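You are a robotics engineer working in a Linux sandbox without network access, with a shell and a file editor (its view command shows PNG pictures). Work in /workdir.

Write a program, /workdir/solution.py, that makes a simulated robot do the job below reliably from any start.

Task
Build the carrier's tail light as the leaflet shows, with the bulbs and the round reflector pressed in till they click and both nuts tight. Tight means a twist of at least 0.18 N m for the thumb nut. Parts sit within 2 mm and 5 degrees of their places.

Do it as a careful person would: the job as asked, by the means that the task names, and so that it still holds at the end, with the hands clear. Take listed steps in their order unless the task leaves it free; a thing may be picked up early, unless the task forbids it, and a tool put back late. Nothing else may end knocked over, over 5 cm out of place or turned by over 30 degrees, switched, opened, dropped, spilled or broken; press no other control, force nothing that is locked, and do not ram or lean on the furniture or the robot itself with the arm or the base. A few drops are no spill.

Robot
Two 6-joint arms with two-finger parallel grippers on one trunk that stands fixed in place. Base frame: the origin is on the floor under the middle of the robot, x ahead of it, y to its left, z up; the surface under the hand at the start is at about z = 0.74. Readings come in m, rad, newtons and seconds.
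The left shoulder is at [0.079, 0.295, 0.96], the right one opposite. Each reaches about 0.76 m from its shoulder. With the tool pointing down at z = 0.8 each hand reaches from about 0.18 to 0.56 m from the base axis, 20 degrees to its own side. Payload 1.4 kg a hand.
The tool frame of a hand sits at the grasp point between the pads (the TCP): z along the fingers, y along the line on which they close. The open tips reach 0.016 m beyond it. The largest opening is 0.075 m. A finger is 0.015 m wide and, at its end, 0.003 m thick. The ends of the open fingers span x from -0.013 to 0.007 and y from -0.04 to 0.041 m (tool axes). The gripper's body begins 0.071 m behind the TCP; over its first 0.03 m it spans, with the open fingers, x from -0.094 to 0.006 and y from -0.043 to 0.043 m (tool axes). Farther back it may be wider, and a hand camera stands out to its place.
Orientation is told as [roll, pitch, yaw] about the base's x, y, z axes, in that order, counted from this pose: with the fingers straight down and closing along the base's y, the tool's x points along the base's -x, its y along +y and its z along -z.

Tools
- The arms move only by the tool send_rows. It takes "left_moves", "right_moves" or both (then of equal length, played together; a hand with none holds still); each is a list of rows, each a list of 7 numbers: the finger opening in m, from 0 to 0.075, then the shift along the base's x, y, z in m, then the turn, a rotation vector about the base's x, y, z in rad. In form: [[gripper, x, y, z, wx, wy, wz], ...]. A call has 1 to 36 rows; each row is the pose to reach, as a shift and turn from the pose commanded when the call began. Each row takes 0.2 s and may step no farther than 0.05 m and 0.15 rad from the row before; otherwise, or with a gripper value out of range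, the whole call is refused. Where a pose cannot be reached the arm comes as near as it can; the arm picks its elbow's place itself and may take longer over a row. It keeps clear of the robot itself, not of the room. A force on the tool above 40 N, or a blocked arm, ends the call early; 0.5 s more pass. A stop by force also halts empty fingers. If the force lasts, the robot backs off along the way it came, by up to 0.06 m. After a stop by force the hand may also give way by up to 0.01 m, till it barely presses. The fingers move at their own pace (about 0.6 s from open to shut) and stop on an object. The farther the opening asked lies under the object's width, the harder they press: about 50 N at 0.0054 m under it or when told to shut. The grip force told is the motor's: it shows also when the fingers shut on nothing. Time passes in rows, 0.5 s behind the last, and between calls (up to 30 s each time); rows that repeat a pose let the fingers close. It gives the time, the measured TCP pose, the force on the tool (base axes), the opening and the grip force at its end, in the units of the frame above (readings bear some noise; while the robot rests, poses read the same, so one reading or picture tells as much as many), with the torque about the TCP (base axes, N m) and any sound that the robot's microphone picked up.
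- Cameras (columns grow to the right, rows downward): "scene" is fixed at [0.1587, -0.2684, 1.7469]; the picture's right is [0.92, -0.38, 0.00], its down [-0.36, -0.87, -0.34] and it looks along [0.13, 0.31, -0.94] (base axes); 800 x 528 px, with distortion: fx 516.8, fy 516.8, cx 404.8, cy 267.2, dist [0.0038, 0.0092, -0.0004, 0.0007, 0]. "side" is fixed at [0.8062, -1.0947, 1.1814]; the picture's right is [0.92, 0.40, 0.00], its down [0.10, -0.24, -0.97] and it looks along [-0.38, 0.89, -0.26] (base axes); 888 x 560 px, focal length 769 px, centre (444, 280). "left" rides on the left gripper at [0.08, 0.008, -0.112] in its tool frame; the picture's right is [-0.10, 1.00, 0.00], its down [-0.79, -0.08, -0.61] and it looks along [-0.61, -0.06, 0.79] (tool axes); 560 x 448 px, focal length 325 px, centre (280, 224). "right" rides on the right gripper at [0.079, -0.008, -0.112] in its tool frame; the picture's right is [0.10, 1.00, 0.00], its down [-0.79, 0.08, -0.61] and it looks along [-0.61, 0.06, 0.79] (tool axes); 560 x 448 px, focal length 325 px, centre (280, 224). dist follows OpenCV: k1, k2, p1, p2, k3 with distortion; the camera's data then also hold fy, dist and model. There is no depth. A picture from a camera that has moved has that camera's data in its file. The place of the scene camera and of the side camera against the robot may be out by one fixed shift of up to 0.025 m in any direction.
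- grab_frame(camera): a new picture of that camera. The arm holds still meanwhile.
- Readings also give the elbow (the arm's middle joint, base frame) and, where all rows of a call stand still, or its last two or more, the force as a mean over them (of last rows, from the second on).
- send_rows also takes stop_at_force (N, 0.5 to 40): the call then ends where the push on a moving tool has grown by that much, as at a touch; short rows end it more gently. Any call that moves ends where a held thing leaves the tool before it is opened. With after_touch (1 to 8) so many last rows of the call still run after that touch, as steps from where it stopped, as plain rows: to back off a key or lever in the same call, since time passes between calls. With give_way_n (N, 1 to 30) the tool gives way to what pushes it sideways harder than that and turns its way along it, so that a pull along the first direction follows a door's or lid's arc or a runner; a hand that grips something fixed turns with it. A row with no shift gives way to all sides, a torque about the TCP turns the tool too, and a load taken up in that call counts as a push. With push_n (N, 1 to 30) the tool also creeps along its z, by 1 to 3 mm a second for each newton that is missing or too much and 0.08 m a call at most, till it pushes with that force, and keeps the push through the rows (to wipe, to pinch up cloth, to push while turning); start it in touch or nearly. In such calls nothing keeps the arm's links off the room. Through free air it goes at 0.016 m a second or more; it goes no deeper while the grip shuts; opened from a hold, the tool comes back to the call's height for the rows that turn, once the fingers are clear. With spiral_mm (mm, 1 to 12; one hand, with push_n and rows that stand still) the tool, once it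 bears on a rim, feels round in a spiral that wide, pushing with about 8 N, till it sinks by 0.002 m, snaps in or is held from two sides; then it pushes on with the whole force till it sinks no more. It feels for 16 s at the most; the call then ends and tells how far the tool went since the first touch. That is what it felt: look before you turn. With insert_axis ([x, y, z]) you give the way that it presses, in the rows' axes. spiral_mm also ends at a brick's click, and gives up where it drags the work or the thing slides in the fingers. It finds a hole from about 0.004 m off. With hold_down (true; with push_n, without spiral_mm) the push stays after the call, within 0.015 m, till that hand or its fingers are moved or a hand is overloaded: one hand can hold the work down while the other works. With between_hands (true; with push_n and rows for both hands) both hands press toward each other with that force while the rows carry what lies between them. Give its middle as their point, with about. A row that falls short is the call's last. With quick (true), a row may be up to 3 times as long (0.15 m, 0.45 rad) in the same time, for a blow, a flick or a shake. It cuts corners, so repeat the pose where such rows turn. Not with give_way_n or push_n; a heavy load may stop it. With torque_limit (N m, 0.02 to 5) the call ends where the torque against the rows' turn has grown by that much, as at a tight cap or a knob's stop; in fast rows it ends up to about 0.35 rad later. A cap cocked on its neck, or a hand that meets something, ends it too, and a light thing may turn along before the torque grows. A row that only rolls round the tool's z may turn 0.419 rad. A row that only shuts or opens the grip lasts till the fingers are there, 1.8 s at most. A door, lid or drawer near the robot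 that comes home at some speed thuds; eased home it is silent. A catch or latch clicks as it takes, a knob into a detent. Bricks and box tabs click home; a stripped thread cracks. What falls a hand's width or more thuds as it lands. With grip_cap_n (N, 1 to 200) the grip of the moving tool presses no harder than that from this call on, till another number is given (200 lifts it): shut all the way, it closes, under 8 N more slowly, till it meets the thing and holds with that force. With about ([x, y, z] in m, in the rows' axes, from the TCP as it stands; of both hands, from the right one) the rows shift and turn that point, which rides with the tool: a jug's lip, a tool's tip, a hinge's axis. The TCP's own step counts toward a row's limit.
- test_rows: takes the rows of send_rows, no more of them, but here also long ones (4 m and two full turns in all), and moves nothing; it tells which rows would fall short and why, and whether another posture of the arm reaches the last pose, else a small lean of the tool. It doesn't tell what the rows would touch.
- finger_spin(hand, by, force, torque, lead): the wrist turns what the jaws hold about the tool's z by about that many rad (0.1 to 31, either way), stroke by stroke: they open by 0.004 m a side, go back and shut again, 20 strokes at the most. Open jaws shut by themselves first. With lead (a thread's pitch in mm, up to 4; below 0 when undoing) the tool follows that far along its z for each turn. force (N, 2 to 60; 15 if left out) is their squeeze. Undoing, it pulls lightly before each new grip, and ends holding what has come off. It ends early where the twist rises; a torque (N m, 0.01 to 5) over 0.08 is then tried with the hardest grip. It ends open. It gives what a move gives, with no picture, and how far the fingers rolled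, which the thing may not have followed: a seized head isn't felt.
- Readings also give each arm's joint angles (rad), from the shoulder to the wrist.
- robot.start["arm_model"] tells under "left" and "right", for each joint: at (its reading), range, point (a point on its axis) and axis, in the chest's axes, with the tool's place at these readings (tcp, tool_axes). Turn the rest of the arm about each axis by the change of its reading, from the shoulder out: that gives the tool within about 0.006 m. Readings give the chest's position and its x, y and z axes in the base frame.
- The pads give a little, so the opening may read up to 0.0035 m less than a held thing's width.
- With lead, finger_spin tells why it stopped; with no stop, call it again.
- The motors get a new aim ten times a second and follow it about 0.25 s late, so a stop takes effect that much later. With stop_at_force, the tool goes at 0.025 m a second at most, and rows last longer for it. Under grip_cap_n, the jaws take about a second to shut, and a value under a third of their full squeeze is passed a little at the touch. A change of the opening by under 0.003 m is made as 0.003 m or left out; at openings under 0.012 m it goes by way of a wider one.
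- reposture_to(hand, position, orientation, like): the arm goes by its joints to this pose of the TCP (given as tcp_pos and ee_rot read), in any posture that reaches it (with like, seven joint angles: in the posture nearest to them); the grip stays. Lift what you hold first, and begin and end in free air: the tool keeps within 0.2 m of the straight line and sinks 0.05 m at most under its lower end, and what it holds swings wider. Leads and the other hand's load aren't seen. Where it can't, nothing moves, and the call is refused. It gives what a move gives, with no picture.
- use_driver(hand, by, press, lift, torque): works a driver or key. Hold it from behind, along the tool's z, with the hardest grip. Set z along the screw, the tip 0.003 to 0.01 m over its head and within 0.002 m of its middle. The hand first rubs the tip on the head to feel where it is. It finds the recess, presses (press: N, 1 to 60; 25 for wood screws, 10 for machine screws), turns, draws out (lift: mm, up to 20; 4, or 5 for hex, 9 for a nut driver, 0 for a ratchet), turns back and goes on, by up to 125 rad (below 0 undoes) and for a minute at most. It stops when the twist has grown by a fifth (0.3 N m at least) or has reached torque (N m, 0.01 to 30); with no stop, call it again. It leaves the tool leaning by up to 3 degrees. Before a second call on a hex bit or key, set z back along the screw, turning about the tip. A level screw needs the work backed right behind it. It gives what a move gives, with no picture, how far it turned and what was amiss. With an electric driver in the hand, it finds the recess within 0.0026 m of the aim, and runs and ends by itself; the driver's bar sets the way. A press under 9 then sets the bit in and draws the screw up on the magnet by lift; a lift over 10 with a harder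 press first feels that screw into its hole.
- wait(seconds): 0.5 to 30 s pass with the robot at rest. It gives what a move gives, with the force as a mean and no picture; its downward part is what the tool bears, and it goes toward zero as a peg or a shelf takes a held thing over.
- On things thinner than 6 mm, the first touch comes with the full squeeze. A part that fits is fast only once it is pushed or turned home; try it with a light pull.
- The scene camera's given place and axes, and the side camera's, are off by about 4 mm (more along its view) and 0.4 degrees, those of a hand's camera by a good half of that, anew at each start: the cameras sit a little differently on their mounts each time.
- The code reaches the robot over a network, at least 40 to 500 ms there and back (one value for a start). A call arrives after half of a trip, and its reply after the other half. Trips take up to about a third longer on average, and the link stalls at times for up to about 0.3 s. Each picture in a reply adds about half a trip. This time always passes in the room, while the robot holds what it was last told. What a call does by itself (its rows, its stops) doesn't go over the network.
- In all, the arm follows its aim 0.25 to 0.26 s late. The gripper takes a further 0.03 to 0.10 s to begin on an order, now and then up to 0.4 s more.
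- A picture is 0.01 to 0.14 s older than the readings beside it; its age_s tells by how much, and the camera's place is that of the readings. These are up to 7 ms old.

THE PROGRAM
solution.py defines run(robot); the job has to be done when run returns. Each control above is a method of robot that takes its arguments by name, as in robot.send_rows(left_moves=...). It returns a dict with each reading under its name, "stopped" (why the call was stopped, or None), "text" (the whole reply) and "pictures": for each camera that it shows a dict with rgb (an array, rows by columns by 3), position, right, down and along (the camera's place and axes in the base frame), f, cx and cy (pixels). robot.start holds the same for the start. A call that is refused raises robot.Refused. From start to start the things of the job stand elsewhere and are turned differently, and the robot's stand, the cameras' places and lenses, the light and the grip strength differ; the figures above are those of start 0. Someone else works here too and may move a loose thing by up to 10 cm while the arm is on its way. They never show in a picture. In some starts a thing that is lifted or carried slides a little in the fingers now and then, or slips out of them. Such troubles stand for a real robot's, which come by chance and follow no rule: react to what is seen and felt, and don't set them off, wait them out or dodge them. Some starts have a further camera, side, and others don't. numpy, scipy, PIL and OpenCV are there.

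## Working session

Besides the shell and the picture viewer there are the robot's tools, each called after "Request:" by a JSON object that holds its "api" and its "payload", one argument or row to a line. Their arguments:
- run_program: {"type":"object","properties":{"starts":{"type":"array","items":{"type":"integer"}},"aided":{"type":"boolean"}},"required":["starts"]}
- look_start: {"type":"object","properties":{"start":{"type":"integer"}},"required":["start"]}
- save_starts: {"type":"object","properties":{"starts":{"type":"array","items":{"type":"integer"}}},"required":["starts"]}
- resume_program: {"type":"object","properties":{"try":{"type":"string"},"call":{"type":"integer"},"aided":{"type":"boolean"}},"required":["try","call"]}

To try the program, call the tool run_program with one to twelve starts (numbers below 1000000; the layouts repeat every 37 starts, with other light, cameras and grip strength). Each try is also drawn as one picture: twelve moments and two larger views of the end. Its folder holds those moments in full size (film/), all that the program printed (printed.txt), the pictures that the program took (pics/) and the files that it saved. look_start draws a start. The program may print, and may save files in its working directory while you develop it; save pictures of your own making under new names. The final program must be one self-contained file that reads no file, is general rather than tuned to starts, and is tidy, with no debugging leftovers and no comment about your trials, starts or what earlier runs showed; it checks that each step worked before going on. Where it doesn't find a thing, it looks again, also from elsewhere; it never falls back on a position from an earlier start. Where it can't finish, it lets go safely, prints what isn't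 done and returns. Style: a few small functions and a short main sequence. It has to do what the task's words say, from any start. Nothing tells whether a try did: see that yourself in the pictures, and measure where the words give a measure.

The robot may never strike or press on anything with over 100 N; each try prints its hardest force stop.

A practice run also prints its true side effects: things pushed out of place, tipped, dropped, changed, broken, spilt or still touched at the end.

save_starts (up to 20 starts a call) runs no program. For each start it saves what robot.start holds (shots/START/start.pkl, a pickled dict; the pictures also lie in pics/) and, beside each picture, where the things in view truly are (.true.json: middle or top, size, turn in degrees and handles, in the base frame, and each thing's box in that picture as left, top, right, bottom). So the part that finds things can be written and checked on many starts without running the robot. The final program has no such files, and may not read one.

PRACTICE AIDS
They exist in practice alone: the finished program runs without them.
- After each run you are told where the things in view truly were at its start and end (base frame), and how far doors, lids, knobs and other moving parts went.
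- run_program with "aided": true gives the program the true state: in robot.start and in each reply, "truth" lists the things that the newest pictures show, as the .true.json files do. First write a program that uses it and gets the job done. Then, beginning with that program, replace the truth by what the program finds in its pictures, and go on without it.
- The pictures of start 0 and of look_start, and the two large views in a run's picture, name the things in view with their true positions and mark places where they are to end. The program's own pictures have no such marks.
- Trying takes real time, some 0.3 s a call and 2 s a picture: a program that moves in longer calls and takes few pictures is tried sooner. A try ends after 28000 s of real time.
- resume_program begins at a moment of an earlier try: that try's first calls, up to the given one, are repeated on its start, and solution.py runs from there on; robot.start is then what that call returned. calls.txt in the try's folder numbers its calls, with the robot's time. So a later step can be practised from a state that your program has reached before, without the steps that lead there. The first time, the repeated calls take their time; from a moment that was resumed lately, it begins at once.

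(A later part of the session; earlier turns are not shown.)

```bash
cd /workdir; for s in 9; do echo == $s; grep -v "^ #[0-9]* [0-9]*s \(send\|wait\).*/[0-9]* $" runs/034_start$s/trace.txt | grep -v "look [lr] ok" | cut -c1-250; done
```

```text
== 9
FIND False
   examined nut brass [146.1 -302.2 752.4] tilt 63 belief 0.46 moved 1.2 []
   examined bulb white [70.5 -300.9 758.5] tilt 89 belief 0.50 moved 0.2 ['bulb[71.0 -301.0 758.0] t90 z[0.749, 0.768]']
 #52 look r UNLOCATED tool [-223.3 -30.6 802.3] corr [0.0 0.0 0.0] n 106 0.61
 #54 look r UNLOCATED tool [-224.8 -30.7 802.2] corr [0.0 0.0 0.0] n 122 0.53
   EXAMINE FAILED bulb white [-186.0 -14.2 747.8] tilt 89 belief 0.00 moved 10.6 []
   examined bulb white [-73.7 -283.8 759.1] tilt 87 belief 0.52 moved 2.1 ['bulb[-74.0 -284.0 759.0] t90 z[0.747, 0.77]']
FOUND lens[-146.9 18.2 772.0] lens[-147.8 317.0 772.1] lens[-144.0 -181.8 772.6] missing []
HARD [('7.9', 'bulb[-217.0 -184.0 749.2] ax(-10.7 79.1)'), ('3.4', 'bulb[168.8 -247.6 749.7] ax(-55.8 34.2)'), ('0.7', 'bulb[54.2 -308.6 758.3] ax(64.6 25.4)'), ('0.5', 'bezel[97.0 0.0 759.0] ax(0.0 0.0)'), ('0.5', 'nut[229.9 -246.6 740.0] ax(-0.0 -0
CHECKPOINT 58 bulb cpu 23
   examined bulb white [-219.7 -166.5 749.0] tilt 88 belief 0.54 moved 1.1 ['bulb[-220.0 -167.0 749.0] t90 z[0.738, 0.761]']
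PLAN bulb[-216.4 -184.1 748.3] ax(-10.3 79.4) white -> bulb[-76.9 -227.7 758.3] ax(-10.0 80.0) right cost 14.4 lean -85 width 19 tool z [-0.48, -0.14, -0.87]
PLAN bulb[-216.4 -184.1 748.3] ax(-10.3 79.4) white -> bulb[-76.9 -227.7 758.3] ax(-10.0 80.0) right cost 14.4 lean -85 width 19 tool z [-0.48, -0.14, -0.87]
   EXAMINE FAILED lens red [-152.2 -194.2 774.6] tilt 92 belief 0.02 moved 15.0 []
   hover belief bulb 0.52 [-220.4 -166.2 749.1]
   approached [-221.1 -159.2 750.5] miss [-1.3 -0.6 0.4]
   in hand bulb[25.5 0.4 15.6] ax(-84.5 -0.9) moved [0.8 -0.0 0.2] belief 0.49  mid [-217.7 -165.6 777.4] tilt 87 ['bulb[-218.0 -166.0 777.0] t90 z[0.764, 0.791]']
   in hand bulb[25.8 0.7 15.1] ax(-86.1 -1.1) moved [0.3 0.3 0.0] belief 0.39  mid [-78.5 -210.9 804.5] tilt 94 ['bulb[-79.0 -211.0 806.0] t90 z[0.794, 0.818]']
 #94 135s send_r r n1 [-1.3 1.3 -30.0]  tcp[333.2 -296.6 813.1] F[-0.4  0.6  4.9] T-0.01 w17.3/37 stops so far: 1, the hardest at 66 N | stopped in row 1 (right hand): the force on the tool passed its limit at 66 N (the readings are from after the st
PRINT trying again: stopped in row 1 (right hand): the force on the tool passed its limit at 66 N (the readings are from after the stop); the commanded pose is now the measured one
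CHECKPOINT 94 bulb cpu 35
 #95 136s send_r r n2 [0.0 0.0 0.0]  tcp[333.4 -296.2 813.2] F[-2.1 -0.1  3.5] T0.02 w17.3/38 stops so far: 1, the hardest at 66 N
   in hand bulb[25.3 1.1 13.0] ax(-87.0 -1.4) moved [-0.6 0.3 -1.7] belief 0.42 OFF 3.5 mid [-87.8 -217.2 803.6] tilt 96 ['bulb[-88.0 -218.0 807.0] t91 z[0.794, 0.819]']
 #97 137s send_r r n3 [11.1 7.9 -31.1]  tcp[334.8 -294.6 813.7] F[-7.6  4.1 27.4] T0.12 w17.3/38 stops so far: 1, the hardest at 66 N
 #98 138s wait r n0  {'seconds': 0.5} tcp[335.0 -294.8 813.8] F[-6.9  2.6 26.3] T-0.02 w17.3/38 stops so far: 1, the hardest at 66 N
   in hand bulb[25.5 1.0 12.7] ax(-87.3 -1.3) moved [0.2 -0.1 -0.2] belief 0.36 OFF 3.1 mid [-88.6 -217.3 803.0] tilt 94 ['bulb[-89.0 -218.0 806.0] t89 z[0.794, 0.818]']
 #100 140s send_r r n2 [8.2 7.0 -29.7]  tcp[329.5 -299.1 818.3] F[0.2 0.4 1.5] T-0.05 w17.3/36 stops so far: 2, the hardest at 66 N | stopped in row 2 (right hand): the force on the tool passed its limit at 48 N (the readings are from after the stop)
 #101 142s send_r r n9 [-122.8 48.6 -17.9]  tcp[213.0 -248.0 794.6] F[ 0.6 -1.3  1.4] T0.01 w17.3/37 stops so far: 2, the hardest at 66 N
 #102 143s wait r n0  {'seconds': 0.5} tcp[213.0 -247.9 794.6] F[ 0.3 -0.8  1. ] T0.01 w17.3/37 stops so far: 2, the hardest at 66 N
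 #103 145s send_r r n3 [-1.2 -0.1 -11.9]  tcp[211.7 -247.2 782.4] F[ 0.  -0.8  1. ] T-0.02 w17.3/37 stops so far: 2, the hardest at 66 N
 #104 146s send_r r n3 [0.4 0.7 -11.6]  tcp[211.7 -246.5 770.7] F[-0.1 -0.2  1.5] T0.00 w17.3/36 stops so far: 2, the hardest at 66 N
   touched down from [4.3 1.2 22.6] miss [3.3 2.8 -1.3] 
 #105 147s send_r r n1 [1.6 1.3 -1.7]  tcp[211.7 -246.3 770.8] F[0.4 0.5 1.6] T-0.02 w17.3/37 stops so far: 2, the hardest at 66 N
 #106 148s send_r r n2 [0.0 0.0 0.0]  tcp[209.9 -246.6 772.2] F[ 0.9 -1.5  2.2] T0.01 w22.1/0 stops so far: 2, the hardest at 66 N
 #107 149s send_r r n3 [0.9 0.9 32.6]  tcp[213.0 -245.0 799.5] F[-1.6  0.1 -1.1] T-0.02 w22.4/0 stops so far: 2, the hardest at 66 N
 #108 154s send_r r n20 [-19.2 1.4 18.2]  tcp[194.6 -243.5 820.1] F[ 0.6 -0.1  2.2] T0.02 w22.4/0 stops so far: 2, the hardest at 66 N
 #109 155s send_r r n2 [0.0 0.0 0.0]  tcp[194.1 -243.3 819.4] F[ 0.4  0.4 -0.1] T0.03 w74.6/0 stops so far: 2, the hardest at 66 N
 #111 159s send_r r n13 [55.8 -11.3 41.9]  tcp[248.9 -252.7 860.8] F[-3.7 -2.7  0.6] T-0.07 w74.6/0 stops so far: 2, the hardest at 66 N
   examined bulb white [-222.3 -164.0 750.9] tilt 90 belief 0.51 moved 6.5 ['bulb[-223.0 -164.0 750.0] t90 z[0.739, 0.76]']
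PLAN bulb[-218.7 -181.7 750.9] ax(-11.6 78.4) white -> bulb[-80.3 -208.5 749.5] ax(0.9 -4.9) right cost 11.0 lean 50 width 19 tool z [-0.24, -0.71, -0.66]
PLAN bulb[-218.7 -181.7 750.9] ax(-11.6 78.4) white -> bulb[-80.3 -208.5 749.5] ax(0.9 -4.9) right cost 11.0 lean 50 width 19 tool z [-0.24, -0.71, -0.66]
 #113 171s send_r r n3 [28.7 -31.0 -16.9]  tcp[276.3 -283.2 843.1] F[-2.4 -0.1  0.4] T-0.01 w74.6/0 stops so far: 2, the hardest at 66 N
 #115 174s send_r r n12 [-42.5 26.0 26.0]  tcp[236.4 -258.8 870.7] F[1.  0.6 0.3] T0.03 w74.6/0 stops so far: 2, the hardest at 66 N
   EXAMINE FAILED lens red [-134.6 -169.2 774.6] tilt 93 belief 0.01 moved 15.9 []
 #117 176s send_r r n2 [0.0 0.0 0.0]  tcp[236.5 -258.6 870.9] F[ 1.1  1.5 -0.4] T-0.01 w22.7/0 stops so far: 2, the hardest at 66 N
 #118 179s send_r r n12 [-23.8 18.3 -67.7]  tcp[212.8 -240.5 802.0] F[-1.9 -3.7  1.2] T0.00 w22.7/0 stops so far: 2, the hardest at 66 N
 #119 look r UNLOCATED tool [-217.0 -147.8 790.5] corr [0.0 0.0 0.0] n 136 0.39
 #120 181s wait r n0  {'seconds': 1} tcp[212.7 -240.2 802.0] F[-0.3 -0.9  0.9] T0.01 w22.7/0 stops so far: 2, the hardest at 66 N
 #121 look r UNLOCATED tool [-217.1 -147.6 790.5] corr [0.0 0.0 0.0] n 142 0.41
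   hover belief bulb 0.48 [-222.0 -162.4 750.8]
 #122 183s send_r r n1 [-2.0 1.3 0.1]  tcp[212.1 -239.7 801.8] F[ 0.8 -0.9  0.2] T0.00 w22.7/0 stops so far: 2, the hardest at 66 N
 #123 184s send_r r n1 [-1.2 0.7 0.2]  tcp[210.3 -238.6 801.8] F[ 1.9  0.4 -1.3] T-0.04 w22.7/0 stops so far: 2, the hardest at 66 N
 #124 184s send_r r n2 [-1.0 -0.7 -10.9]  tcp[208.5 -239.5 793.0] F[ 0.  -2.   2.8] T0.07 w22.7/0 stops so far: 2, the hardest at 66 N
 #125 185s send_r r n1 [2.8 0.3 -2.0]  tcp[209.5 -239.4 790.9] F[-1.  -0.9  1. ] T0.00 w22.7/0 stops so far: 2, the hardest at 66 N
 #126 186s send_r r n1 [0.8 0.2 -0.7]  tcp[211.6 -238.1 789.4] F[ 3.7  2.2 -2.2] T0.03 w22.7/0 stops so far: 2, the hardest at 66 N
 #127 187s send_r r n1 [-1.1 -1.3 1.7]  tcp[211.0 -239.4 790.1] F[-0.7 -1.1  1. ] T-0.03 w22.7/0 stops so far: 2, the hardest at 66 N
 #128 188s send_r r n2 [0.4 0.4 -9.1]  tcp[210.6 -239.9 782.2] F[ 0.  -0.2  0.9] T-0.06 w22.7/0 stops so far: 2, the hardest at 66 N
 #129 189s send_r r n2 [0.6 0.6 -8.8]  tcp[208.3 -239.8 776.1] F[0.2 0.2 2.7] T0.01 w22.7/0 stops so far: 2, the hardest at 66 N
 #130 190s send_r r n1 [1.9 0.8 -1.8]  tcp[208.3 -240.0 776.0] F[-0.7  0.1  3.3] T-0.02 w22.7/0 stops so far: 2, the hardest at 66 N
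 #131 191s send_r r n1 [1.9 0.9 -1.8]  tcp[207.7 -240.4 775.5] F[-1.2 -0.9  3.3] T-0.02 w22.7/1 stops so far: 2, the hardest at 66 N
 #132 191s send_r r n1 [2.4 1.2 -2.3]  tcp[209.6 -239.0 772.8] F[ 0.2 -0.6  2.1] T0.03 w22.4/0 stops so far: 2, the hardest at 66 N
 #133 192s send_r r n1 [0.6 -0.1 -0.3]  tcp[209.9 -239.5 772.9] F[-1.3  0.   2.9] T-0.02 w22.4/0 stops so far: 2, the hardest at 66 N
 #134 193s send_r r n1 [0.5 0.2 -0.4]  tcp[209.8 -239.4 772.8] F[-1.1 -0.5  1.6] T0.00 w22.4/0 stops so far: 2, the hardest at 66 N
 #135 194s send_r r n1 [0.5 0.1 -0.4]  tcp[209.7 -239.1 772.7] F[-0.7 -0.2  2. ] T0.01 w22.4/0 stops so far: 2, the hardest at 66 N
   approached [-222.0 -154.8 753.4] miss [-0.7 0.0 -0.2]
 #136 195s send_r r n2 [0.0 0.0 0.0] {'grip_cap_n': 40} tcp[211.1 -239.2 772.7] F[-0.8 -0.4  2.5] T-0.08 w17.3/37 stops so far: 2, the hardest at 66 N
 #137 196s send_r r n3 [-3.5 -2.0 37.9]  tcp[213.8 -238.1 801.7] F[-0.8 -0.4 -1.5] T0.01 w17.3/38 stops so far: 2, the hardest at 66 N
 #138 look r UNLOCATED tool [-216.0 -145.0 790.5] corr [0.0 0.0 0.0] n 120 0.45
 #139 198s wait r n0  {'seconds': 1} tcp[213.8 -238.2 801.6] F[-0.3  0.1 -0.5] T0.00 w17.3/38 stops so far: 2, the hardest at 66 N
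 #140 look r UNLOCATED tool [-216.0 -145.1 790.4] corr [0.0 0.0 0.0] n 121 0.44
   in hand bulb[-17.4 0.5 31.2] ax(49.0 -0.3) moved [0.1 0.4 0.1] belief 0.28 OFF 4.0 mid [-218.5 -161.1 779.2] tilt 89 ['bulb[-221.0 -164.0 778.0] t88 z[0.765, 0.79]']
 #141 206s send_r r n28 [129.8 -51.1 -3.0]  tcp[358.2 -288.4 816.9] F[1.1 0.3 5.6] T0.05 w17.3/37 stops so far: 2, the hardest at 66 N
 #142 207s wait r n0  {'seconds': 0.5} tcp[358.1 -289.0 817.4] F[2.7 0.7 5.4] T-0.01 w17.3/38 stops so far: 2, the hardest at 66 N
   in hand bulb[-17.1 0.5 31.3] ax(49.7 -0.3) moved [0.4 -0.0 0.3] belief 0.31 OFF 4.9 mid [-68.3 -210.6 797.5] tilt 4 ['bulb[-67.0 -212.0 793.0] t10 z[0.773, 0.813]']
 #144 208s send_r r n1 [-9.3 -1.0 -1.3]  tcp[353.7 -291.7 818.2] F[3.3 0.7 4.4] T0.05 w17.3/38 stops so far: 2, the hardest at 66 N
 #145 208s send_r r n1 [-4.8 1.9 -4.5]  tcp[352.4 -291.4 817.8] F[4.6 1.4 4.3] T0.03 w17.3/37 stops so far: 2, the hardest at 66 N
 #146 209s send_r r n1 [-4.4 2.4 -4.7]  tcp[351.9 -291.2 817.7] F[ 6.3 -0.1  4.6] T0.11 w17.3/38 stops so far: 2, the hardest at 66 N
 #147 210s send_r r n1 [-4.4 2.6 -4.5]  tcp[351.7 -291.2 817.9] F[ 4.5 -1.   7.7] T0.15 w17.3/38 stops so far: 2, the hardest at 66 N
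 #148 211s send_r r n1 [-4.1 2.6 -4.0]  tcp[349.6 -291.1 817.7] F[ 6.6 -1.4  8.2] T0.18 w17.3/37 stops so far: 2, the hardest at 66 N
 #149 212s send_r r n1 [-1.7 2.4 -3.3]  tcp[349.5 -291.3 817.5] F[ 5.8 -0.8  9.9] T0.09 w17.3/38 stops so far: 2, the hardest at 66 N
 #150 213s send_r r n3 [20.9 -13.0 12.7]  tcp[351.5 -294.7 816.5] F[ 0.  -0.9  9.7] T0.02 w17.3/38 stops so far: 2, the hardest at 66 N
 #151 214s send_r r n1 [-1.0 4.2 -7.3]  tcp[351.6 -294.8 815.9] F[3.8 2.9 9.2] T-0.04 w17.3/37 stops so far: 2, the hardest at 66 N
 #152 215s send_r r n1 [-1.1 4.4 -6.9]  tcp[351.1 -294.8 815.4] F[ 2.7  0.7 11.5] T0.05 w17.3/37 stops so far: 2, the hardest at 66 N
 #153 215s send_r r n1 [-0.9 4.8 -6.7]  tcp[350.6 -294.9 814.7] F[-0.1 -2.1 12.8] T0.11 w17.3/37 stops so far: 2, the hardest at 66 N
 #154 216s send_r r n1 [-0.7 5.1 -6.6]  tcp[350.4 -294.1 814.8] F[ 5.1  1.2 13.7] T0.14 w17.3/38 stops so far: 2, the hardest at 66 N
 #155 217s send_r r n1 [-1.0 5.2 -6.1]  tcp[350.0 -293.9 814.8] F[ 5.   2.3 15.2] T0.00 w17.3/37 stops so far: 2, the hardest at 66 N
 #156 218s send_r r n1 [-1.6 5.0 -5.5]  tcp[349.1 -293.5 814.3] F[ 4.6  0.  16.9] T0.16 w17.3/37 stops so far: 2, the hardest at 66 N
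 #157 219s send_r r n4 [8.4 -29.6 33.9]  tcp[352.0 -296.0 815.7] F[ 0.2  0.8 12.3] T-0.05 w17.3/38 stops so far: 2, the hardest at 66 N
 #158 220s send_r r n1 [-0.4 4.6 -7.6]  tcp[351.7 -295.9 815.3] F[ 0.2  0.1 14.7] T-0.06 w17.3/37 stops so far: 2, the hardest at 66 N
 #159 221s send_r r n1 [-0.1 5.0 -7.4]  tcp[351.2 -295.8 814.6] F[ 1.8  2.  14.7] T-0.10 w17.3/38 stops so far: 2, the hardest at 66 N
 #160 222s send_r r n1 [0.2 5.4 -7.3]  tcp[350.8 -295.8 814.2] F[-0.7  0.4 16.9] T0.04 w17.3/37 stops so far: 2, the hardest at 66 N
 #161 223s send_r r n1 [0.1 5.6 -6.8]  tcp[350.8 -295.6 813.9] F[ 0.8  0.9 18.3] T0.06 w17.3/38 stops so far: 2, the hardest at 66 N
 #162 224s send_r r n1 [-0.2 5.6 -6.4]  tcp[350.5 -295.5 813.6] F[-1.5 -1.  19.7] T0.07 w17.3/37 stops so far: 2, the hardest at 66 N
 #163 224s send_r r n1 [-0.1 5.9 -6.1]  tcp[349.7 -294.1 813.4] F[-0.3 -2.5 23. ] T0.22 w17.3/37 stops so far: 2, the hardest at 66 N
 #164 226s send_r r n5 [-0.3 -33.3 41.0]  tcp[352.5 -296.4 816.1] F[-2.9 -0.3 14.4] T-0.14 w17.3/37 stops so far: 2, the hardest at 66 N
 #165 227s send_r r n1 [0.3 5.0 -8.2]  tcp[352.1 -296.1 815.6] F[ 1.9  1.9 13. ] T-0.02 w17.3/37 stops so far: 2, the hardest at 66 N
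 #166 228s send_r r n1 [0.6 5.4 -7.9]  tcp[351.2 -296.2 814.7] F[-0.5 -1.  17.1] T0.06 w17.3/37 stops so far: 2, the hardest at 66 N
 #167 228s send_r r n1 [0.7 5.7 -7.6]  tcp[350.8 -296.1 814.0] F[-1.7 -1.8 17.4] T0.11 w17.3/37 stops so far: 2, the hardest at 66 N
 #168 229s send_r r n1 [0.6 5.8 -7.1]  tcp[350.4 -295.6 813.6] F[-0.7 -1.7 20.3] T0.13 w17.3/37 stops so far: 2, the hardest at 66 N
 #169 230s send_r r n1 [0.8 6.1 -6.8]  tcp[350.5 -295.7 813.5] F[-1.3 -1.2 20.4] T0.09 w17.6/39 stops so far: 2, the hardest at 66 N
 #170 231s send_r r n1 [0.5 6.2 -6.3]  tcp[350.3 -295.9 813.2] F[-0.5  0.2 23.1] T0.10 w17.3/37 stops so far: 2, the hardest at 66 N
   approached [-80.3 -208.5 753.5] miss [2.4 -8.2 20.8]
 #171 232s send_r r n5 [-2.2 -35.8 44.1]  tcp[352.4 -296.6 816.7] F[-0.1  0.9 13.6] T-0.08 w17.3/37 stops so far: 2, the hardest at 66 N
   touched down from [2.4 -8.2 24.8] miss [3.6 -11.5 28.1] BLOCKED
PRINT trying again: the bulb met something on its way down
CHECKPOINT 171 bulb cpu 49
 #172 233s send_r r n2 [0.0 0.0 0.0]  tcp[352.4 -296.6 816.7] F[ 0.4  1.  12.9] T-0.11 w17.3/38 stops so far: 2, the hardest at 66 N
   in hand bulb[-17.0 0.4 31.4] ax(49.7 -0.3) moved [0.0 -0.0 0.1] belief 0.25 OFF 4.9 mid [-75.2 -218.9 797.2] tilt 2 ['bulb[-74.0 -221.0 793.0] t8 z[0.773, 0.812]']
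 #174 241s send_r r n31 [5.5 -1.1 7.2]  tcp[329.4 -282.0 834.6] F[-6.3  1.  12.3] T0.00 w17.3/38 stops so far: 2, the hardest at 66 N
 #175 242s wait r n0  {'seconds': 0.5} tcp[329.3 -281.6 834.4] F[-4.2  0.5 11.8] T0.07 w17.3/37 stops so far: 2, the hardest at 66 N
   in hand bulb[-17.0 -0.0 31.5] ax(49.7 -0.4) moved [0.1 -0.5 0.1] belief 0.37 OFF 5.8 mid [-107.3 -192.3 812.1] tilt 4 ['bulb[-106.0 -198.0 812.0] t57 z[0.793, 0.831]']
 #177 243s send_r r n2 [24.1 -15.5 -28.6]  tcp[331.5 -279.9 824.7] F[-2.5  1.8 13.4] T-0.11 w17.3/37 stops so far: 2, the hardest at 66 N
 #178 244s wait r n0  {'seconds': 0.5} tcp[331.6 -279.9 824.7] F[-6.   2.1 15. ] T-0.07 w17.3/37 stops so far: 2, the hardest at 66 N
   in hand bulb[-17.1 -0.5 31.2] ax(50.9 -0.5) moved [0.1 -0.5 0.0] belief 0.11 OFF 4.3 mid [-107.9 -191.2 803.4] tilt 5 ['bulb[-106.0 -194.0 806.0] t83 z[0.793, 0.82]']
 #180 246s send_r r n2 [22.1 -16.5 -21.0]  tcp[332.5 -281.3 823.6] F[-11.3   6.6  22. ] T-0.03 w17.3/37 stops so far: 2, the hardest at 66 N
 #181 247s wait r n0  {'seconds': 0.5} tcp[333.0 -281.3 823.5] F[-8.1  3.7 20.7] T-0.04 w17.3/38 stops so far: 2, the hardest at 66 N
   in hand bulb[-16.9 -1.1 31.3] ax(50.5 -0.5) moved [0.0 -0.6 0.1] belief 0.16 OFF 5.2 mid [-107.5 -192.3 803.3] tilt 4 ['bulb[-104.0 -195.0 806.0] t83 z[0.793, 0.82]']
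 #183 248s send_r r n1 [0.9 -5.6 -9.6]  tcp[332.7 -281.8 823.0] F[-2.8  2.4 23.1] T0.01 w17.3/37 stops so far: 2, the hardest at 66 N
 #184 249s send_r r n1 [1.4 -6.0 -9.4]  tcp[327.3 -274.8 836.1] F[ 1.8 -0.1  0.1] T-0.06 w17.3/37 stops so far: 3, the hardest at 66 N | stopped in row 1 (right hand): the arm was blocked; the commanded pose is now the measured one
 #185 254s send_r r n19 [-116.9 33.8 -37.8]  tcp[216.4 -247.6 783.8] F[-1.2 -2.6  2.9] T0.03 w17.3/37 stops so far: 3, the hardest at 66 N
 #186 255s wait r n0  {'seconds': 0.5} tcp[216.4 -247.6 783.9] F[ 0.6 -0.8  0.4] T-0.03 w17.3/37 stops so far: 3, the hardest at 66 N
 #187 256s send_r r n3 [-0.0 0.2 -12.3]  tcp[215.7 -248.7 774.8] F[-3.6 -1.9  6.2] T-0.16 w17.3/36 stops so far: 3, the hardest at 66 N
 #188 257s send_r r n2 [1.2 0.3 -8.7]  tcp[216.2 -247.7 774.7] F[0.5 1.3 9.2] T-0.14 w17.3/37 stops so far: 3, the hardest at 66 N
   touched down from [6.9 -7.4 14.6] miss [6.7 -8.0 5.9] BLOCKED
 #189 258s send_r r n1 [-1.1 -0.3 9.2]  tcp[216.0 -248.6 775.2] F[1.6 3.2 0.7] T-0.07 w17.3/37 stops so far: 3, the hardest at 66 N
 #190 259s send_r r n2 [0.0 0.0 0.0]  tcp[215.1 -248.1 775.5] F[ 0.  -0.9  2.1] T-0.03 w27.2/0 stops so far: 3, the hardest at 66 N
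 #191 260s send_r r n3 [1.3 1.0 33.2]  tcp[217.8 -248.9 801.7] F[ 0.7 -0.3 -2.3] T-0.09 w27.2/0 stops so far: 3, the hardest at 66 N
 #192 264s send_r r n17 [-24.1 -8.0 21.3]  tcp[193.2 -253.3 825.6] F[ 4.6  1.8 -2.8] T-0.10 w27.2/0 stops so far: 3, the hardest at 66 N
 #193 266s send_r r n2 [0.0 0.0 0.0]  tcp[192.9 -253.5 825.6] F[0.  0.7 0.9] T0.00 w74.9/0 stops so far: 3, the hardest at 66 N
 #195 269s send_r r n12 [51.2 -11.2 42.1]  tcp[242.7 -267.1 868.1] F[ 2.4  1.4 -0.9] T-0.12 w74.9/0 stops so far: 3, the hardest at 66 N
   examined bulb white [-213.0 -162.2 758.4] tilt 0 belief 0.43 moved 13.4 ['bulb[-205.0 -159.0 753.0] t108 z[0.738, 0.767]']
PLAN bulb[-213.2 -162.2 740.4] ax(0.4 -0.2) white -> bulb[0.0 -112.0 769.0] ax(0.0 0.0) right cost 0.3 lean -5 width 19 tool z [0.08, -0.03, -1.0]
PRINT now easy bulb[-213.2 -162.2 740.4] ax(0.4 -0.2) after 2
CHECKPOINT 196 bulb cpu 51
 #197 273s send_r r n11 [320.4 -71.1 -70.2]  tcp[565.3 -335.3 799.7] F[ 0.3 -0.2  2.5] T0.00 w74.9/0 stops so far: 3, the hardest at 66 N
 #199 275s send_r r n4 [26.7 1.8 6.3]  tcp[591.0 -333.1 806.2] F[ 6.6  2.4 -0.4] T-0.08 w74.9/0 stops so far: 3, the hardest at 66 N
   examined bulb white [153.4 -237.7 750.8] tilt 88 belief 0.63 moved 0.7 ['bulb[154.0 -238.0 749.0] t90 z[0.736, 0.763]']
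PLAN bulb[168.3 -247.8 750.1] ax(-55.6 34.3) white -> bulb[-79.7 -211.5 749.5] ax(-0.9 4.9) right cost 5.1 lean 45 width 19 tool z [0.43, -0.59, -0.69]
PLAN bulb[168.3 -247.8 750.1] ax(-55.6 34.3) white -> bulb[-79.7 -211.5 749.5] ax(-0.9 4.9) right cost 5.1 lean 45 width 19 tool z [0.43, -0.59, -0.69]
 #201 287s send_r r n2 [0.0 0.0 0.0]  tcp[591.1 -334.1 803.5] F[ 0.   0.3 -0.1] T0.00 w24.0/0 stops so far: 3, the hardest at 66 N
 #202 292s send_r r n21 [-19.0 27.8 -18.2]  tcp[570.2 -307.9 782.3] F[-3.3 -2.4 -0.6] T0.10 w24.0/0 stops so far: 3, the hardest at 66 N
 #203 look r UNLOCATED tool [140.9 -225.3 791.0] corr [0.0 0.0 0.0] n 18 0.86
   hover belief bulb 0.39 [155.2 -239.1 751.1]
 #204 293s send_r r n1 [3.0 -1.4 1.9]  tcp[573.4 -309.5 783.8] F[-6.4 -2.3 -0.1] T0.12 w24.0/0 stops so far: 3, the hardest at 66 N
 #205 294s send_r r n3 [-2.2 -0.3 -15.8]  tcp[573.3 -310.3 773.5] F[0.1 0.1 0.3] T0.02 w24.0/0 stops so far: 3, the hardest at 66 N
 #206 296s send_r r n1 [0.4 0.9 -0.5]  tcp[574.4 -309.3 773.0] F[10.4  3.2 -2.1] T0.00 w24.0/0 stops so far: 3, the hardest at 66 N
 #207 297s send_r r n3 [-0.1 0.0 -9.6]  tcp[573.1 -309.8 764.9] F[-1.1  0.   2.1] T-0.02 w24.0/0 stops so far: 3, the hardest at 66 N
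 #208 298s send_r r n1 [1.2 0.6 -0.0]  tcp[574.4 -309.0 763.0] F[-2.3 -0.7  0.9] T-0.01 w24.0/0 stops so far: 3, the hardest at 66 N
 #209 298s send_r r n1 [-2.1 -0.4 -0.4]  tcp[573.5 -309.2 762.5] F[-0.7 -0.5  0.2] T0.00 w24.0/0 stops so far: 3, the hardest at 66 N
 #210 299s send_r r n2 [-0.7 -0.1 -11.2]  tcp[573.1 -309.4 753.6] F[-1.1 -0.7  1.5] T-0.02 w24.0/0 stops so far: 3, the hardest at 66 N
   approached [149.5 -233.9 754.3] miss [-0.4 -0.1 0.4]
 #211 301s send_r r n2 [0.0 0.0 0.0] {'grip_cap_n': 40} tcp[572.9 -309.5 752.8] F[-1.4 -0.5  1.9] T0.01 w17.6/35 stops so far: 3, the hardest at 66 N
 #212 302s send_r r n3 [5.7 0.9 39.0]  tcp[575.0 -308.6 782.5] F[-0.8 -0.4 -1.2] T0.00 w17.6/35 stops so far: 3, the hardest at 66 N
   in hand bulb[-15.9 -0.1 32.9] ax(43.9 -0.2) moved [0.4 -0.2 0.4] belief 0.46  mid [156.5 -237.7 778.2] tilt 88 ['bulb[156.0 -238.0 779.0] t90 z[0.765, 0.792]']
 #214 307s send_r r n20 [-220.0 11.5 15.8]  tcp[351.3 -294.9 838.2] F[-0.6 -3.8 11.7] T0.06 w17.6/35 stops so far: 3, the hardest at 66 N
 #215 308s wait r n0  {'seconds': 0.5} tcp[351.3 -294.6 838.2] F[-2.2 -2.2 10.1] T0.07 w17.6/35 stops so far: 3, the hardest at 66 N
   in hand bulb[-17.4 -0.2 33.5] ax(47.6 -0.2) moved [-0.7 -0.1 1.4] belief 0.32 OFF 5.5 mid [-85.5 -207.8 811.6] tilt 7 ['bulb[-85.0 -211.0 816.0] t17 z[0.794, 0.837]']
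 #217 309s send_r r n1 [4.0 -1.4 -4.3]  tcp[351.4 -292.9 836.9] F[-5.6  0.3 13.4] T-0.03 w17.6/35 stops so far: 3, the hardest at 66 N
 #218 310s send_r r n1 [4.4 -3.2 -6.6]  tcp[351.4 -291.7 835.8] F[-3.5 -2.  13.6] T0.01 w17.3/35 stops so far: 3, the hardest at 66 N
 #219 310s send_r r n1 [4.1 -4.1 -7.2]  tcp[351.3 -291.1 834.8] F[-2.5 -1.9 14.2] T-0.01 w17.6/36 stops so far: 3, the hardest at 66 N
 #220 311s send_r r n1 [4.1 -4.7 -7.2]  tcp[351.3 -291.5 834.4] F[-3.8  0.  16.6] T-0.01 w17.6/37 stops so far: 3, the hardest at 66 N
 #221 312s send_r r n1 [4.6 -4.7 -6.9]  tcp[351.9 -291.7 834.1] F[-2.7 -2.2 17.3] T-0.05 w17.6/36 stops so far: 3, the hardest at 66 N
 #222 313s send_r r n1 [4.2 -4.6 -6.1]  tcp[352.4 -292.1 833.8] F[ 1.8 -2.4 17.9] T-0.17 w17.6/36 stops so far: 3, the hardest at 66 N
 #223 314s send_r r n3 [-21.9 23.2 23.3]  tcp[352.8 -291.3 835.2] F[-2.8 -2.5 14.3] T0.05 w17.6/36 stops so far: 3, the hardest at 66 N
 #224 315s send_r r n1 [2.5 -5.1 -8.3]  tcp[353.0 -291.3 834.7] F[-0.6 -4.6 16.9] T0.03 w17.6/36 stops so far: 3, the hardest at 66 N
 #225 316s send_r r n1 [3.0 -5.4 -8.2]  tcp[353.4 -291.4 834.0] F[-3.8 -1.3 17.5] T-0.04 w17.6/36 stops so far: 3, the hardest at 66 N
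 #226 316s send_r r n1 [3.4 -5.6 -7.9]  tcp[353.3 -291.3 833.6] F[-2.  -4.7 20.6] T-0.08 w17.6/36 stops so far: 3, the hardest at 66 N
 #227 317s send_r r n1 [3.8 -5.9 -7.6]  tcp[353.4 -291.7 833.4] F[-0.1 -3.1 22.3] T0.02 w17.6/36 stops so far: 3, the hardest at 66 N
 #228 318s send_r r n1 [3.7 -5.7 -6.9]  tcp[353.5 -291.8 833.1] F[ 0.4 -3.  24.8] T-0.07 w17.6/36 stops so far: 3, the hardest at 66 N
 #229 319s send_r r n1 [3.3 -5.4 -5.9]  tcp[353.6 -291.6 832.4] F[-1.2 -1.4 25.8] T-0.18 w17.6/37 stops so far: 3, the hardest at 66 N
 #230 320s send_r r n5 [-20.3 34.7 40.5]  tcp[355.5 -290.8 834.1] F[ 0.3 -6.3 15.7] T0.01 w17.6/36 stops so far: 3, the hardest at 66 N
 #231 321s send_r r n1 [1.2 -6.1 -9.3]  tcp[355.4 -290.8 833.6] F[-1.  -4.4 17.6] T0.03 w17.6/36 stops so far: 3, the hardest at 66 N
 #232 322s send_r r n1 [1.8 -6.5 -9.1]  tcp[355.3 -290.7 833.3] F[-2.9 -4.9 21.2] T-0.01 w17.6/36 stops so far: 3, the hardest at 66 N
 #233 323s send_r r n1 [2.3 -6.9 -8.8]  tcp[355.1 -290.9 832.8] F[-0.5 -2.1 21.7] T-0.11 w17.6/36 stops so far: 3, the hardest at 66 N
 #234 324s send_r r n1 [2.4 -7.0 -8.1]  tcp[355.3 -291.1 832.3] F[-3.5 -0.3 24.3] T-0.20 w17.6/36 stops so far: 3, the hardest at 66 N
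 #235 325s send_r r n1 [1.8 -6.7 -6.8]  tcp[355.0 -291.0 832.0] F[-2.2 -0.1 25. ] T-0.19 w17.6/36 stops so far: 3, the hardest at 66 N
 #236 326s send_r r n1 [1.9 -6.6 -6.2]  tcp[354.9 -291.2 831.9] F[-3.4  1.4 24.6] T-0.29 w17.6/36 stops so far: 3, the hardest at 66 N
   approached [-79.7 -211.5 753.5] miss [-0.7 6.7 34.6]
 #237 327s send_r r n5 [-12.6 40.9 48.9]  tcp[361.3 -292.5 820.9] F[-0.7 -5.3 11.2] T-0.02 w17.3/35 stops so far: 3, the hardest at 66 N
 #238 328s send_r r n3 [9.6 -2.2 -5.5]  tcp[370.5 -294.2 787.5] F[ 1.2 -1.2  1.6] T0.02 w17.3/35 stops so far: 3, the hardest at 66 N
   touched down from [-0.7 6.7 38.6] miss [18.1 4.1 -4.8] 
 #239 329s send_r r n1 [10.1 -2.9 -21.9]  tcp[372.1 -294.5 786.4] F[-5.7  0.  11. ] T-0.02 w17.3/35 stops so far: 3, the hardest at 66 N
 #240 330s send_r r n2 [0.0 0.0 0.0]  tcp[375.2 -293.7 786.3] F[-2.7 -1.5 10.7] T0.01 w22.4/1 stops so far: 3, the hardest at 66 N
 #241 332s send_r r n3 [5.3 1.1 33.0]  tcp[381.7 -295.5 792.3] F[ 3.9 -2.5 -4. ] T0.01 w22.4/0 stops so far: 3, the hardest at 66 N
CHECKPOINT 241 bulb cpu 62
 #242 334s send_r r n9 [-20.2 13.5 10.1]  tcp[363.5 -282.9 803.5] F[-0.3 -0.6  1.1] T-0.05 w22.4/0 stops so far: 3, the hardest at 66 N
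 #243 335s wait r n0  {'seconds': 0.5} tcp[363.4 -283.1 803.4] F[-1.5  0.   0.6] T-0.04 w22.4/0 stops so far: 3, the hardest at 66 N
 #244 337s send_r r n2 [0.0 0.0 0.0]  tcp[363.9 -283.3 802.8] F[-2.1  0.4 -0.2] T-0.03 w74.9/0 stops so far: 3, the hardest at 66 N
 #246 341s send_r r n18 [15.8 -25.4 20.5]  tcp[379.2 -308.7 823.5] F[ 4.1  1.1 -0.9] T-0.09 w74.9/0 stops so far: 3, the hardest at 66 N
   examined bulb white [-57.5 -196.1 759.0] tilt 88 belief 0.56 moved 11.1 ['bulb[-57.0 -196.0 759.0] t90 z[0.747, 0.77]']
PLAN bulb[-54.6 -213.9 758.4] ax(-9.2 80.6) white -> bulb[-90.0 80.0 749.0] ax(0.0 0.0) right cost 2.3 lean -55 width 19 tool z [0.09, -0.54, -0.84]
PLAN bulb[-54.6 -213.9 758.4] ax(-9.2 80.6) white -> bulb[-90.0 80.0 749.0] ax(0.0 0.0) right cost 2.3 lean -55 width 19 tool z [0.09, -0.54, -0.84]
 #248 354s send_r r n2 [0.0 0.0 0.0]  tcp[378.4 -309.6 821.4] F[ 1.3  0.3 -0.8] T-0.03 w27.5/0 stops so far: 3, the hardest at 66 N
 #249 356s send_r r n4 [-13.7 38.4 -20.5]  tcp[366.9 -270.5 800.7] F[ 3.9  2.6 -1.8] T0.01 w27.5/0 stops so far: 3, the hardest at 66 N
   hover belief bulb 0.57 [-57.5 -196.1 758.9]
 #251 357s send_r r n2 [-1.2 -0.3 -12.3]  tcp[367.3 -270.7 792.5] F[ 2.9  2.8 -1.2] T-0.07 w27.5/0 stops so far: 3, the hardest at 66 N
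 #252 358s send_r r n3 [0.0 -0.4 -9.4]  tcp[365.8 -270.8 783.0] F[1.  0.4 1.6] T0.02 w27.5/0 stops so far: 3, the hardest at 66 N
 #253 359s send_r r n1 [2.8 0.0 0.5]  tcp[366.2 -271.7 781.2] F[-1.9 -1.8  0.9] T-0.02 w27.5/0 stops so far: 3, the hardest at 66 N
 #254 360s send_r r n1 [1.2 0.6 -0.5]  tcp[367.9 -270.7 780.6] F[ 1.5  0.8 -0.8] T0.00 w27.5/0 stops so far: 3, the hardest at 66 N
 #255 361s send_r r n2 [-1.8 -0.2 -8.2]  tcp[366.2 -271.2 773.2] F[-1.2 -0.7  1.3] T-0.02 w27.5/0 stops so far: 3, the hardest at 66 N
 #256 362s send_r r n1 [1.0 0.7 -0.6]  tcp[366.9 -271.5 772.0] F[-1.8 -0.9  0.3] T-0.04 w27.5/0 stops so far: 3, the hardest at 66 N
 #257 362s send_r r n1 [0.3 0.6 -0.6]  tcp[366.9 -270.2 771.9] F[-1.1 -0.9  0.7] T-0.04 w27.5/0 stops so far: 3, the hardest at 66 N
   approached [-59.0 -187.2 760.2] miss [-0.3 0.1 -0.6]
 #258 364s send_r r n2 [0.0 0.0 0.0] {'grip_cap_n': 40} tcp[367.6 -270.1 771.7] F[-2.  -1.6  1.3] T-0.01 w17.3/35 stops so far: 3, the hardest at 66 N
 #259 365s send_r r n3 [3.3 2.1 34.9]  tcp[369.4 -268.6 803.5] F[-0.4 -0.4 -1.9] T0.01 w17.3/35 stops so far: 3, the hardest at 66 N
   in hand bulb[21.9 0.0 28.7] ax(-52.8 -1.2) moved [0.3 -0.6 0.2] belief 0.50  mid [-55.3 -194.6 790.5] tilt 87 ['bulb[-55.0 -195.0 790.0] t90 z[0.778, 0.802]']
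 #261 370s send_r r n19 [-43.0 248.7 -29.2]  tcp[329.9 -19.4 776.1] F[1.3 0.3 4. ] T0.00 w17.3/35 stops so far: 3, the hardest at 66 N
 #262 look r UNLOCATED tool [-99.9 70.9 792.8] corr [0.0 0.0 0.0] n 56 0.45
   in hand bulb[21.9 0.0 28.7] ax(-52.8 -1.2) moved [-0.0 0.0 0.0] belief 0.01  mid [-93.1 77.4 775.8] tilt 1 ['bulb[-93.0 78.0 775.0] t3 z[0.756, 0.794]']
 #263 371s send_r r n1 [2.4 2.4 2.7]  tcp[331.2 -17.2 778.1] F[-0.9 -1.2  0.8] T0.00 w17.3/36 stops so far: 3, the hardest at 66 N
 #264 372s send_r r n1 [2.1 -0.3 0.9]  tcp[332.9 -16.9 778.7] F[0.8 0.3 1.2] T0.01 w17.3/35 stops so far: 3, the hardest at 66 N
 #265 373s send_r r n3 [-2.0 -0.2 -10.4]  tcp[333.0 -18.3 769.3] F[-2.  -1.5  3.7] T-0.06 w17.3/36 stops so far: 3, the hardest at 66 N
 #266 374s send_r r n1 [0.2 1.0 0.7]  tcp[331.7 -17.0 769.6] F[ 0.1 -1.4  0.5] T0.05 w17.3/35 stops so far: 3, the hardest at 66 N
 #267 375s send_r r n1 [1.7 -0.7 0.5]  tcp[333.5 -16.7 770.5] F[0.  0.3 0.9] T0.00 w17.3/35 stops so far: 3, the hardest at 66 N
 #268 376s send_r r n1 [-1.0 -1.0 -1.1]  tcp[332.1 -17.5 769.2] F[-0.3  0.2  0.1] T0.01 w17.3/35 stops so far: 3, the hardest at 66 N
 #269 376s send_r r n1 [0.7 0.4 0.6]  tcp[332.1 -17.0 769.3] F[ 1.4 -0.9  3.4] T0.04 w17.3/36 stops so far: 3, the hardest at 66 N
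 #270 377s send_r r n1 [0.6 0.0 0.4]  tcp[333.0 -17.5 769.5] F[ 0.4 -0.5 -0.5] T0.02 w17.3/35 stops so far: 3, the hardest at 66 N
   approached [-90.0 80.0 753.0] miss [-0.2 -0.2 -1.3]
 #271 378s send_r r n2 [-0.3 0.3 -5.8]  tcp[334.2 -16.1 767.5] F[-1.  -0.9  4.4] T0.03 w17.3/35 stops so far: 3, the hardest at 66 N
   touched down from [-0.2 -0.2 2.7] miss [1.3 1.3 1.0] 
 #272 379s send_r r n1 [-0.8 0.6 0.7]  tcp[333.7 -15.7 767.6] F[-0.2 -1.3  1.5] T0.04 w17.3/36 stops so far: 3, the hardest at 66 N
 #273 380s send_r r n2 [0.0 0.0 0.0]  tcp[333.7 -15.8 767.6] F[-0.1 -1.   0.5] T0.02 w32.3/0 stops so far: 3, the hardest at 66 N
 #274 382s send_r r n4 [3.2 4.1 35.8]  tcp[334.7 -12.9 797.9] F[ 0.  -0.9 -2.2] T0.05 w32.3/0 stops so far: 3, the hardest at 66 N
CHECKPOINT 274 bulb cpu 74
 #275 387s send_r r n21 [16.8 -9.7 22.9]  tcp[351.0 -20.8 826.5] F[0.6 0.2 2.4] T0.02 w32.3/0 stops so far: 3, the hardest at 66 N
 #276 388s send_r r n2 [0.0 0.0 0.0]  tcp[350.9 -20.8 825.7] F[ 0.5  0.9 -0.2] T0.02 w74.6/0 stops so far: 3, the hardest at 66 N
 #278 390s send_r r n6 [15.9 -24.6 -16.8]  tcp[368.3 -44.0 812.0] F[0.4 1.9 2.3] T-0.05 w74.6/0 stops so far: 3, the hardest at 66 N
   examined bulb white [-88.8 81.1 768.1] tilt 1 belief 0.67 moved 0.8 ['bulb[-89.0 81.0 767.0] t0 z[0.749, 0.785]']
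PLAN bulb[-88.4 81.1 750.1] ax(-1.3 -0.0) white -> bulb[0.0 -112.0 769.0] ax(0.0 0.0) right cost 0.1 lean -5 width 19 tool z [0.08, 0.07, -0.99]
PRINT now easy bulb[-88.4 81.1 750.1] ax(-1.3 -0.0) after 2
 #280 396s send_r r n23 [-109.7 -422.3 180.8]  tcp[260.8 -468.1 987.1] F[ 5.4 -2.3  3.3] T-0.02 w74.6/0 stops so far: 3, the hardest at 66 N
END calls 280 cpu 75 real 528
```

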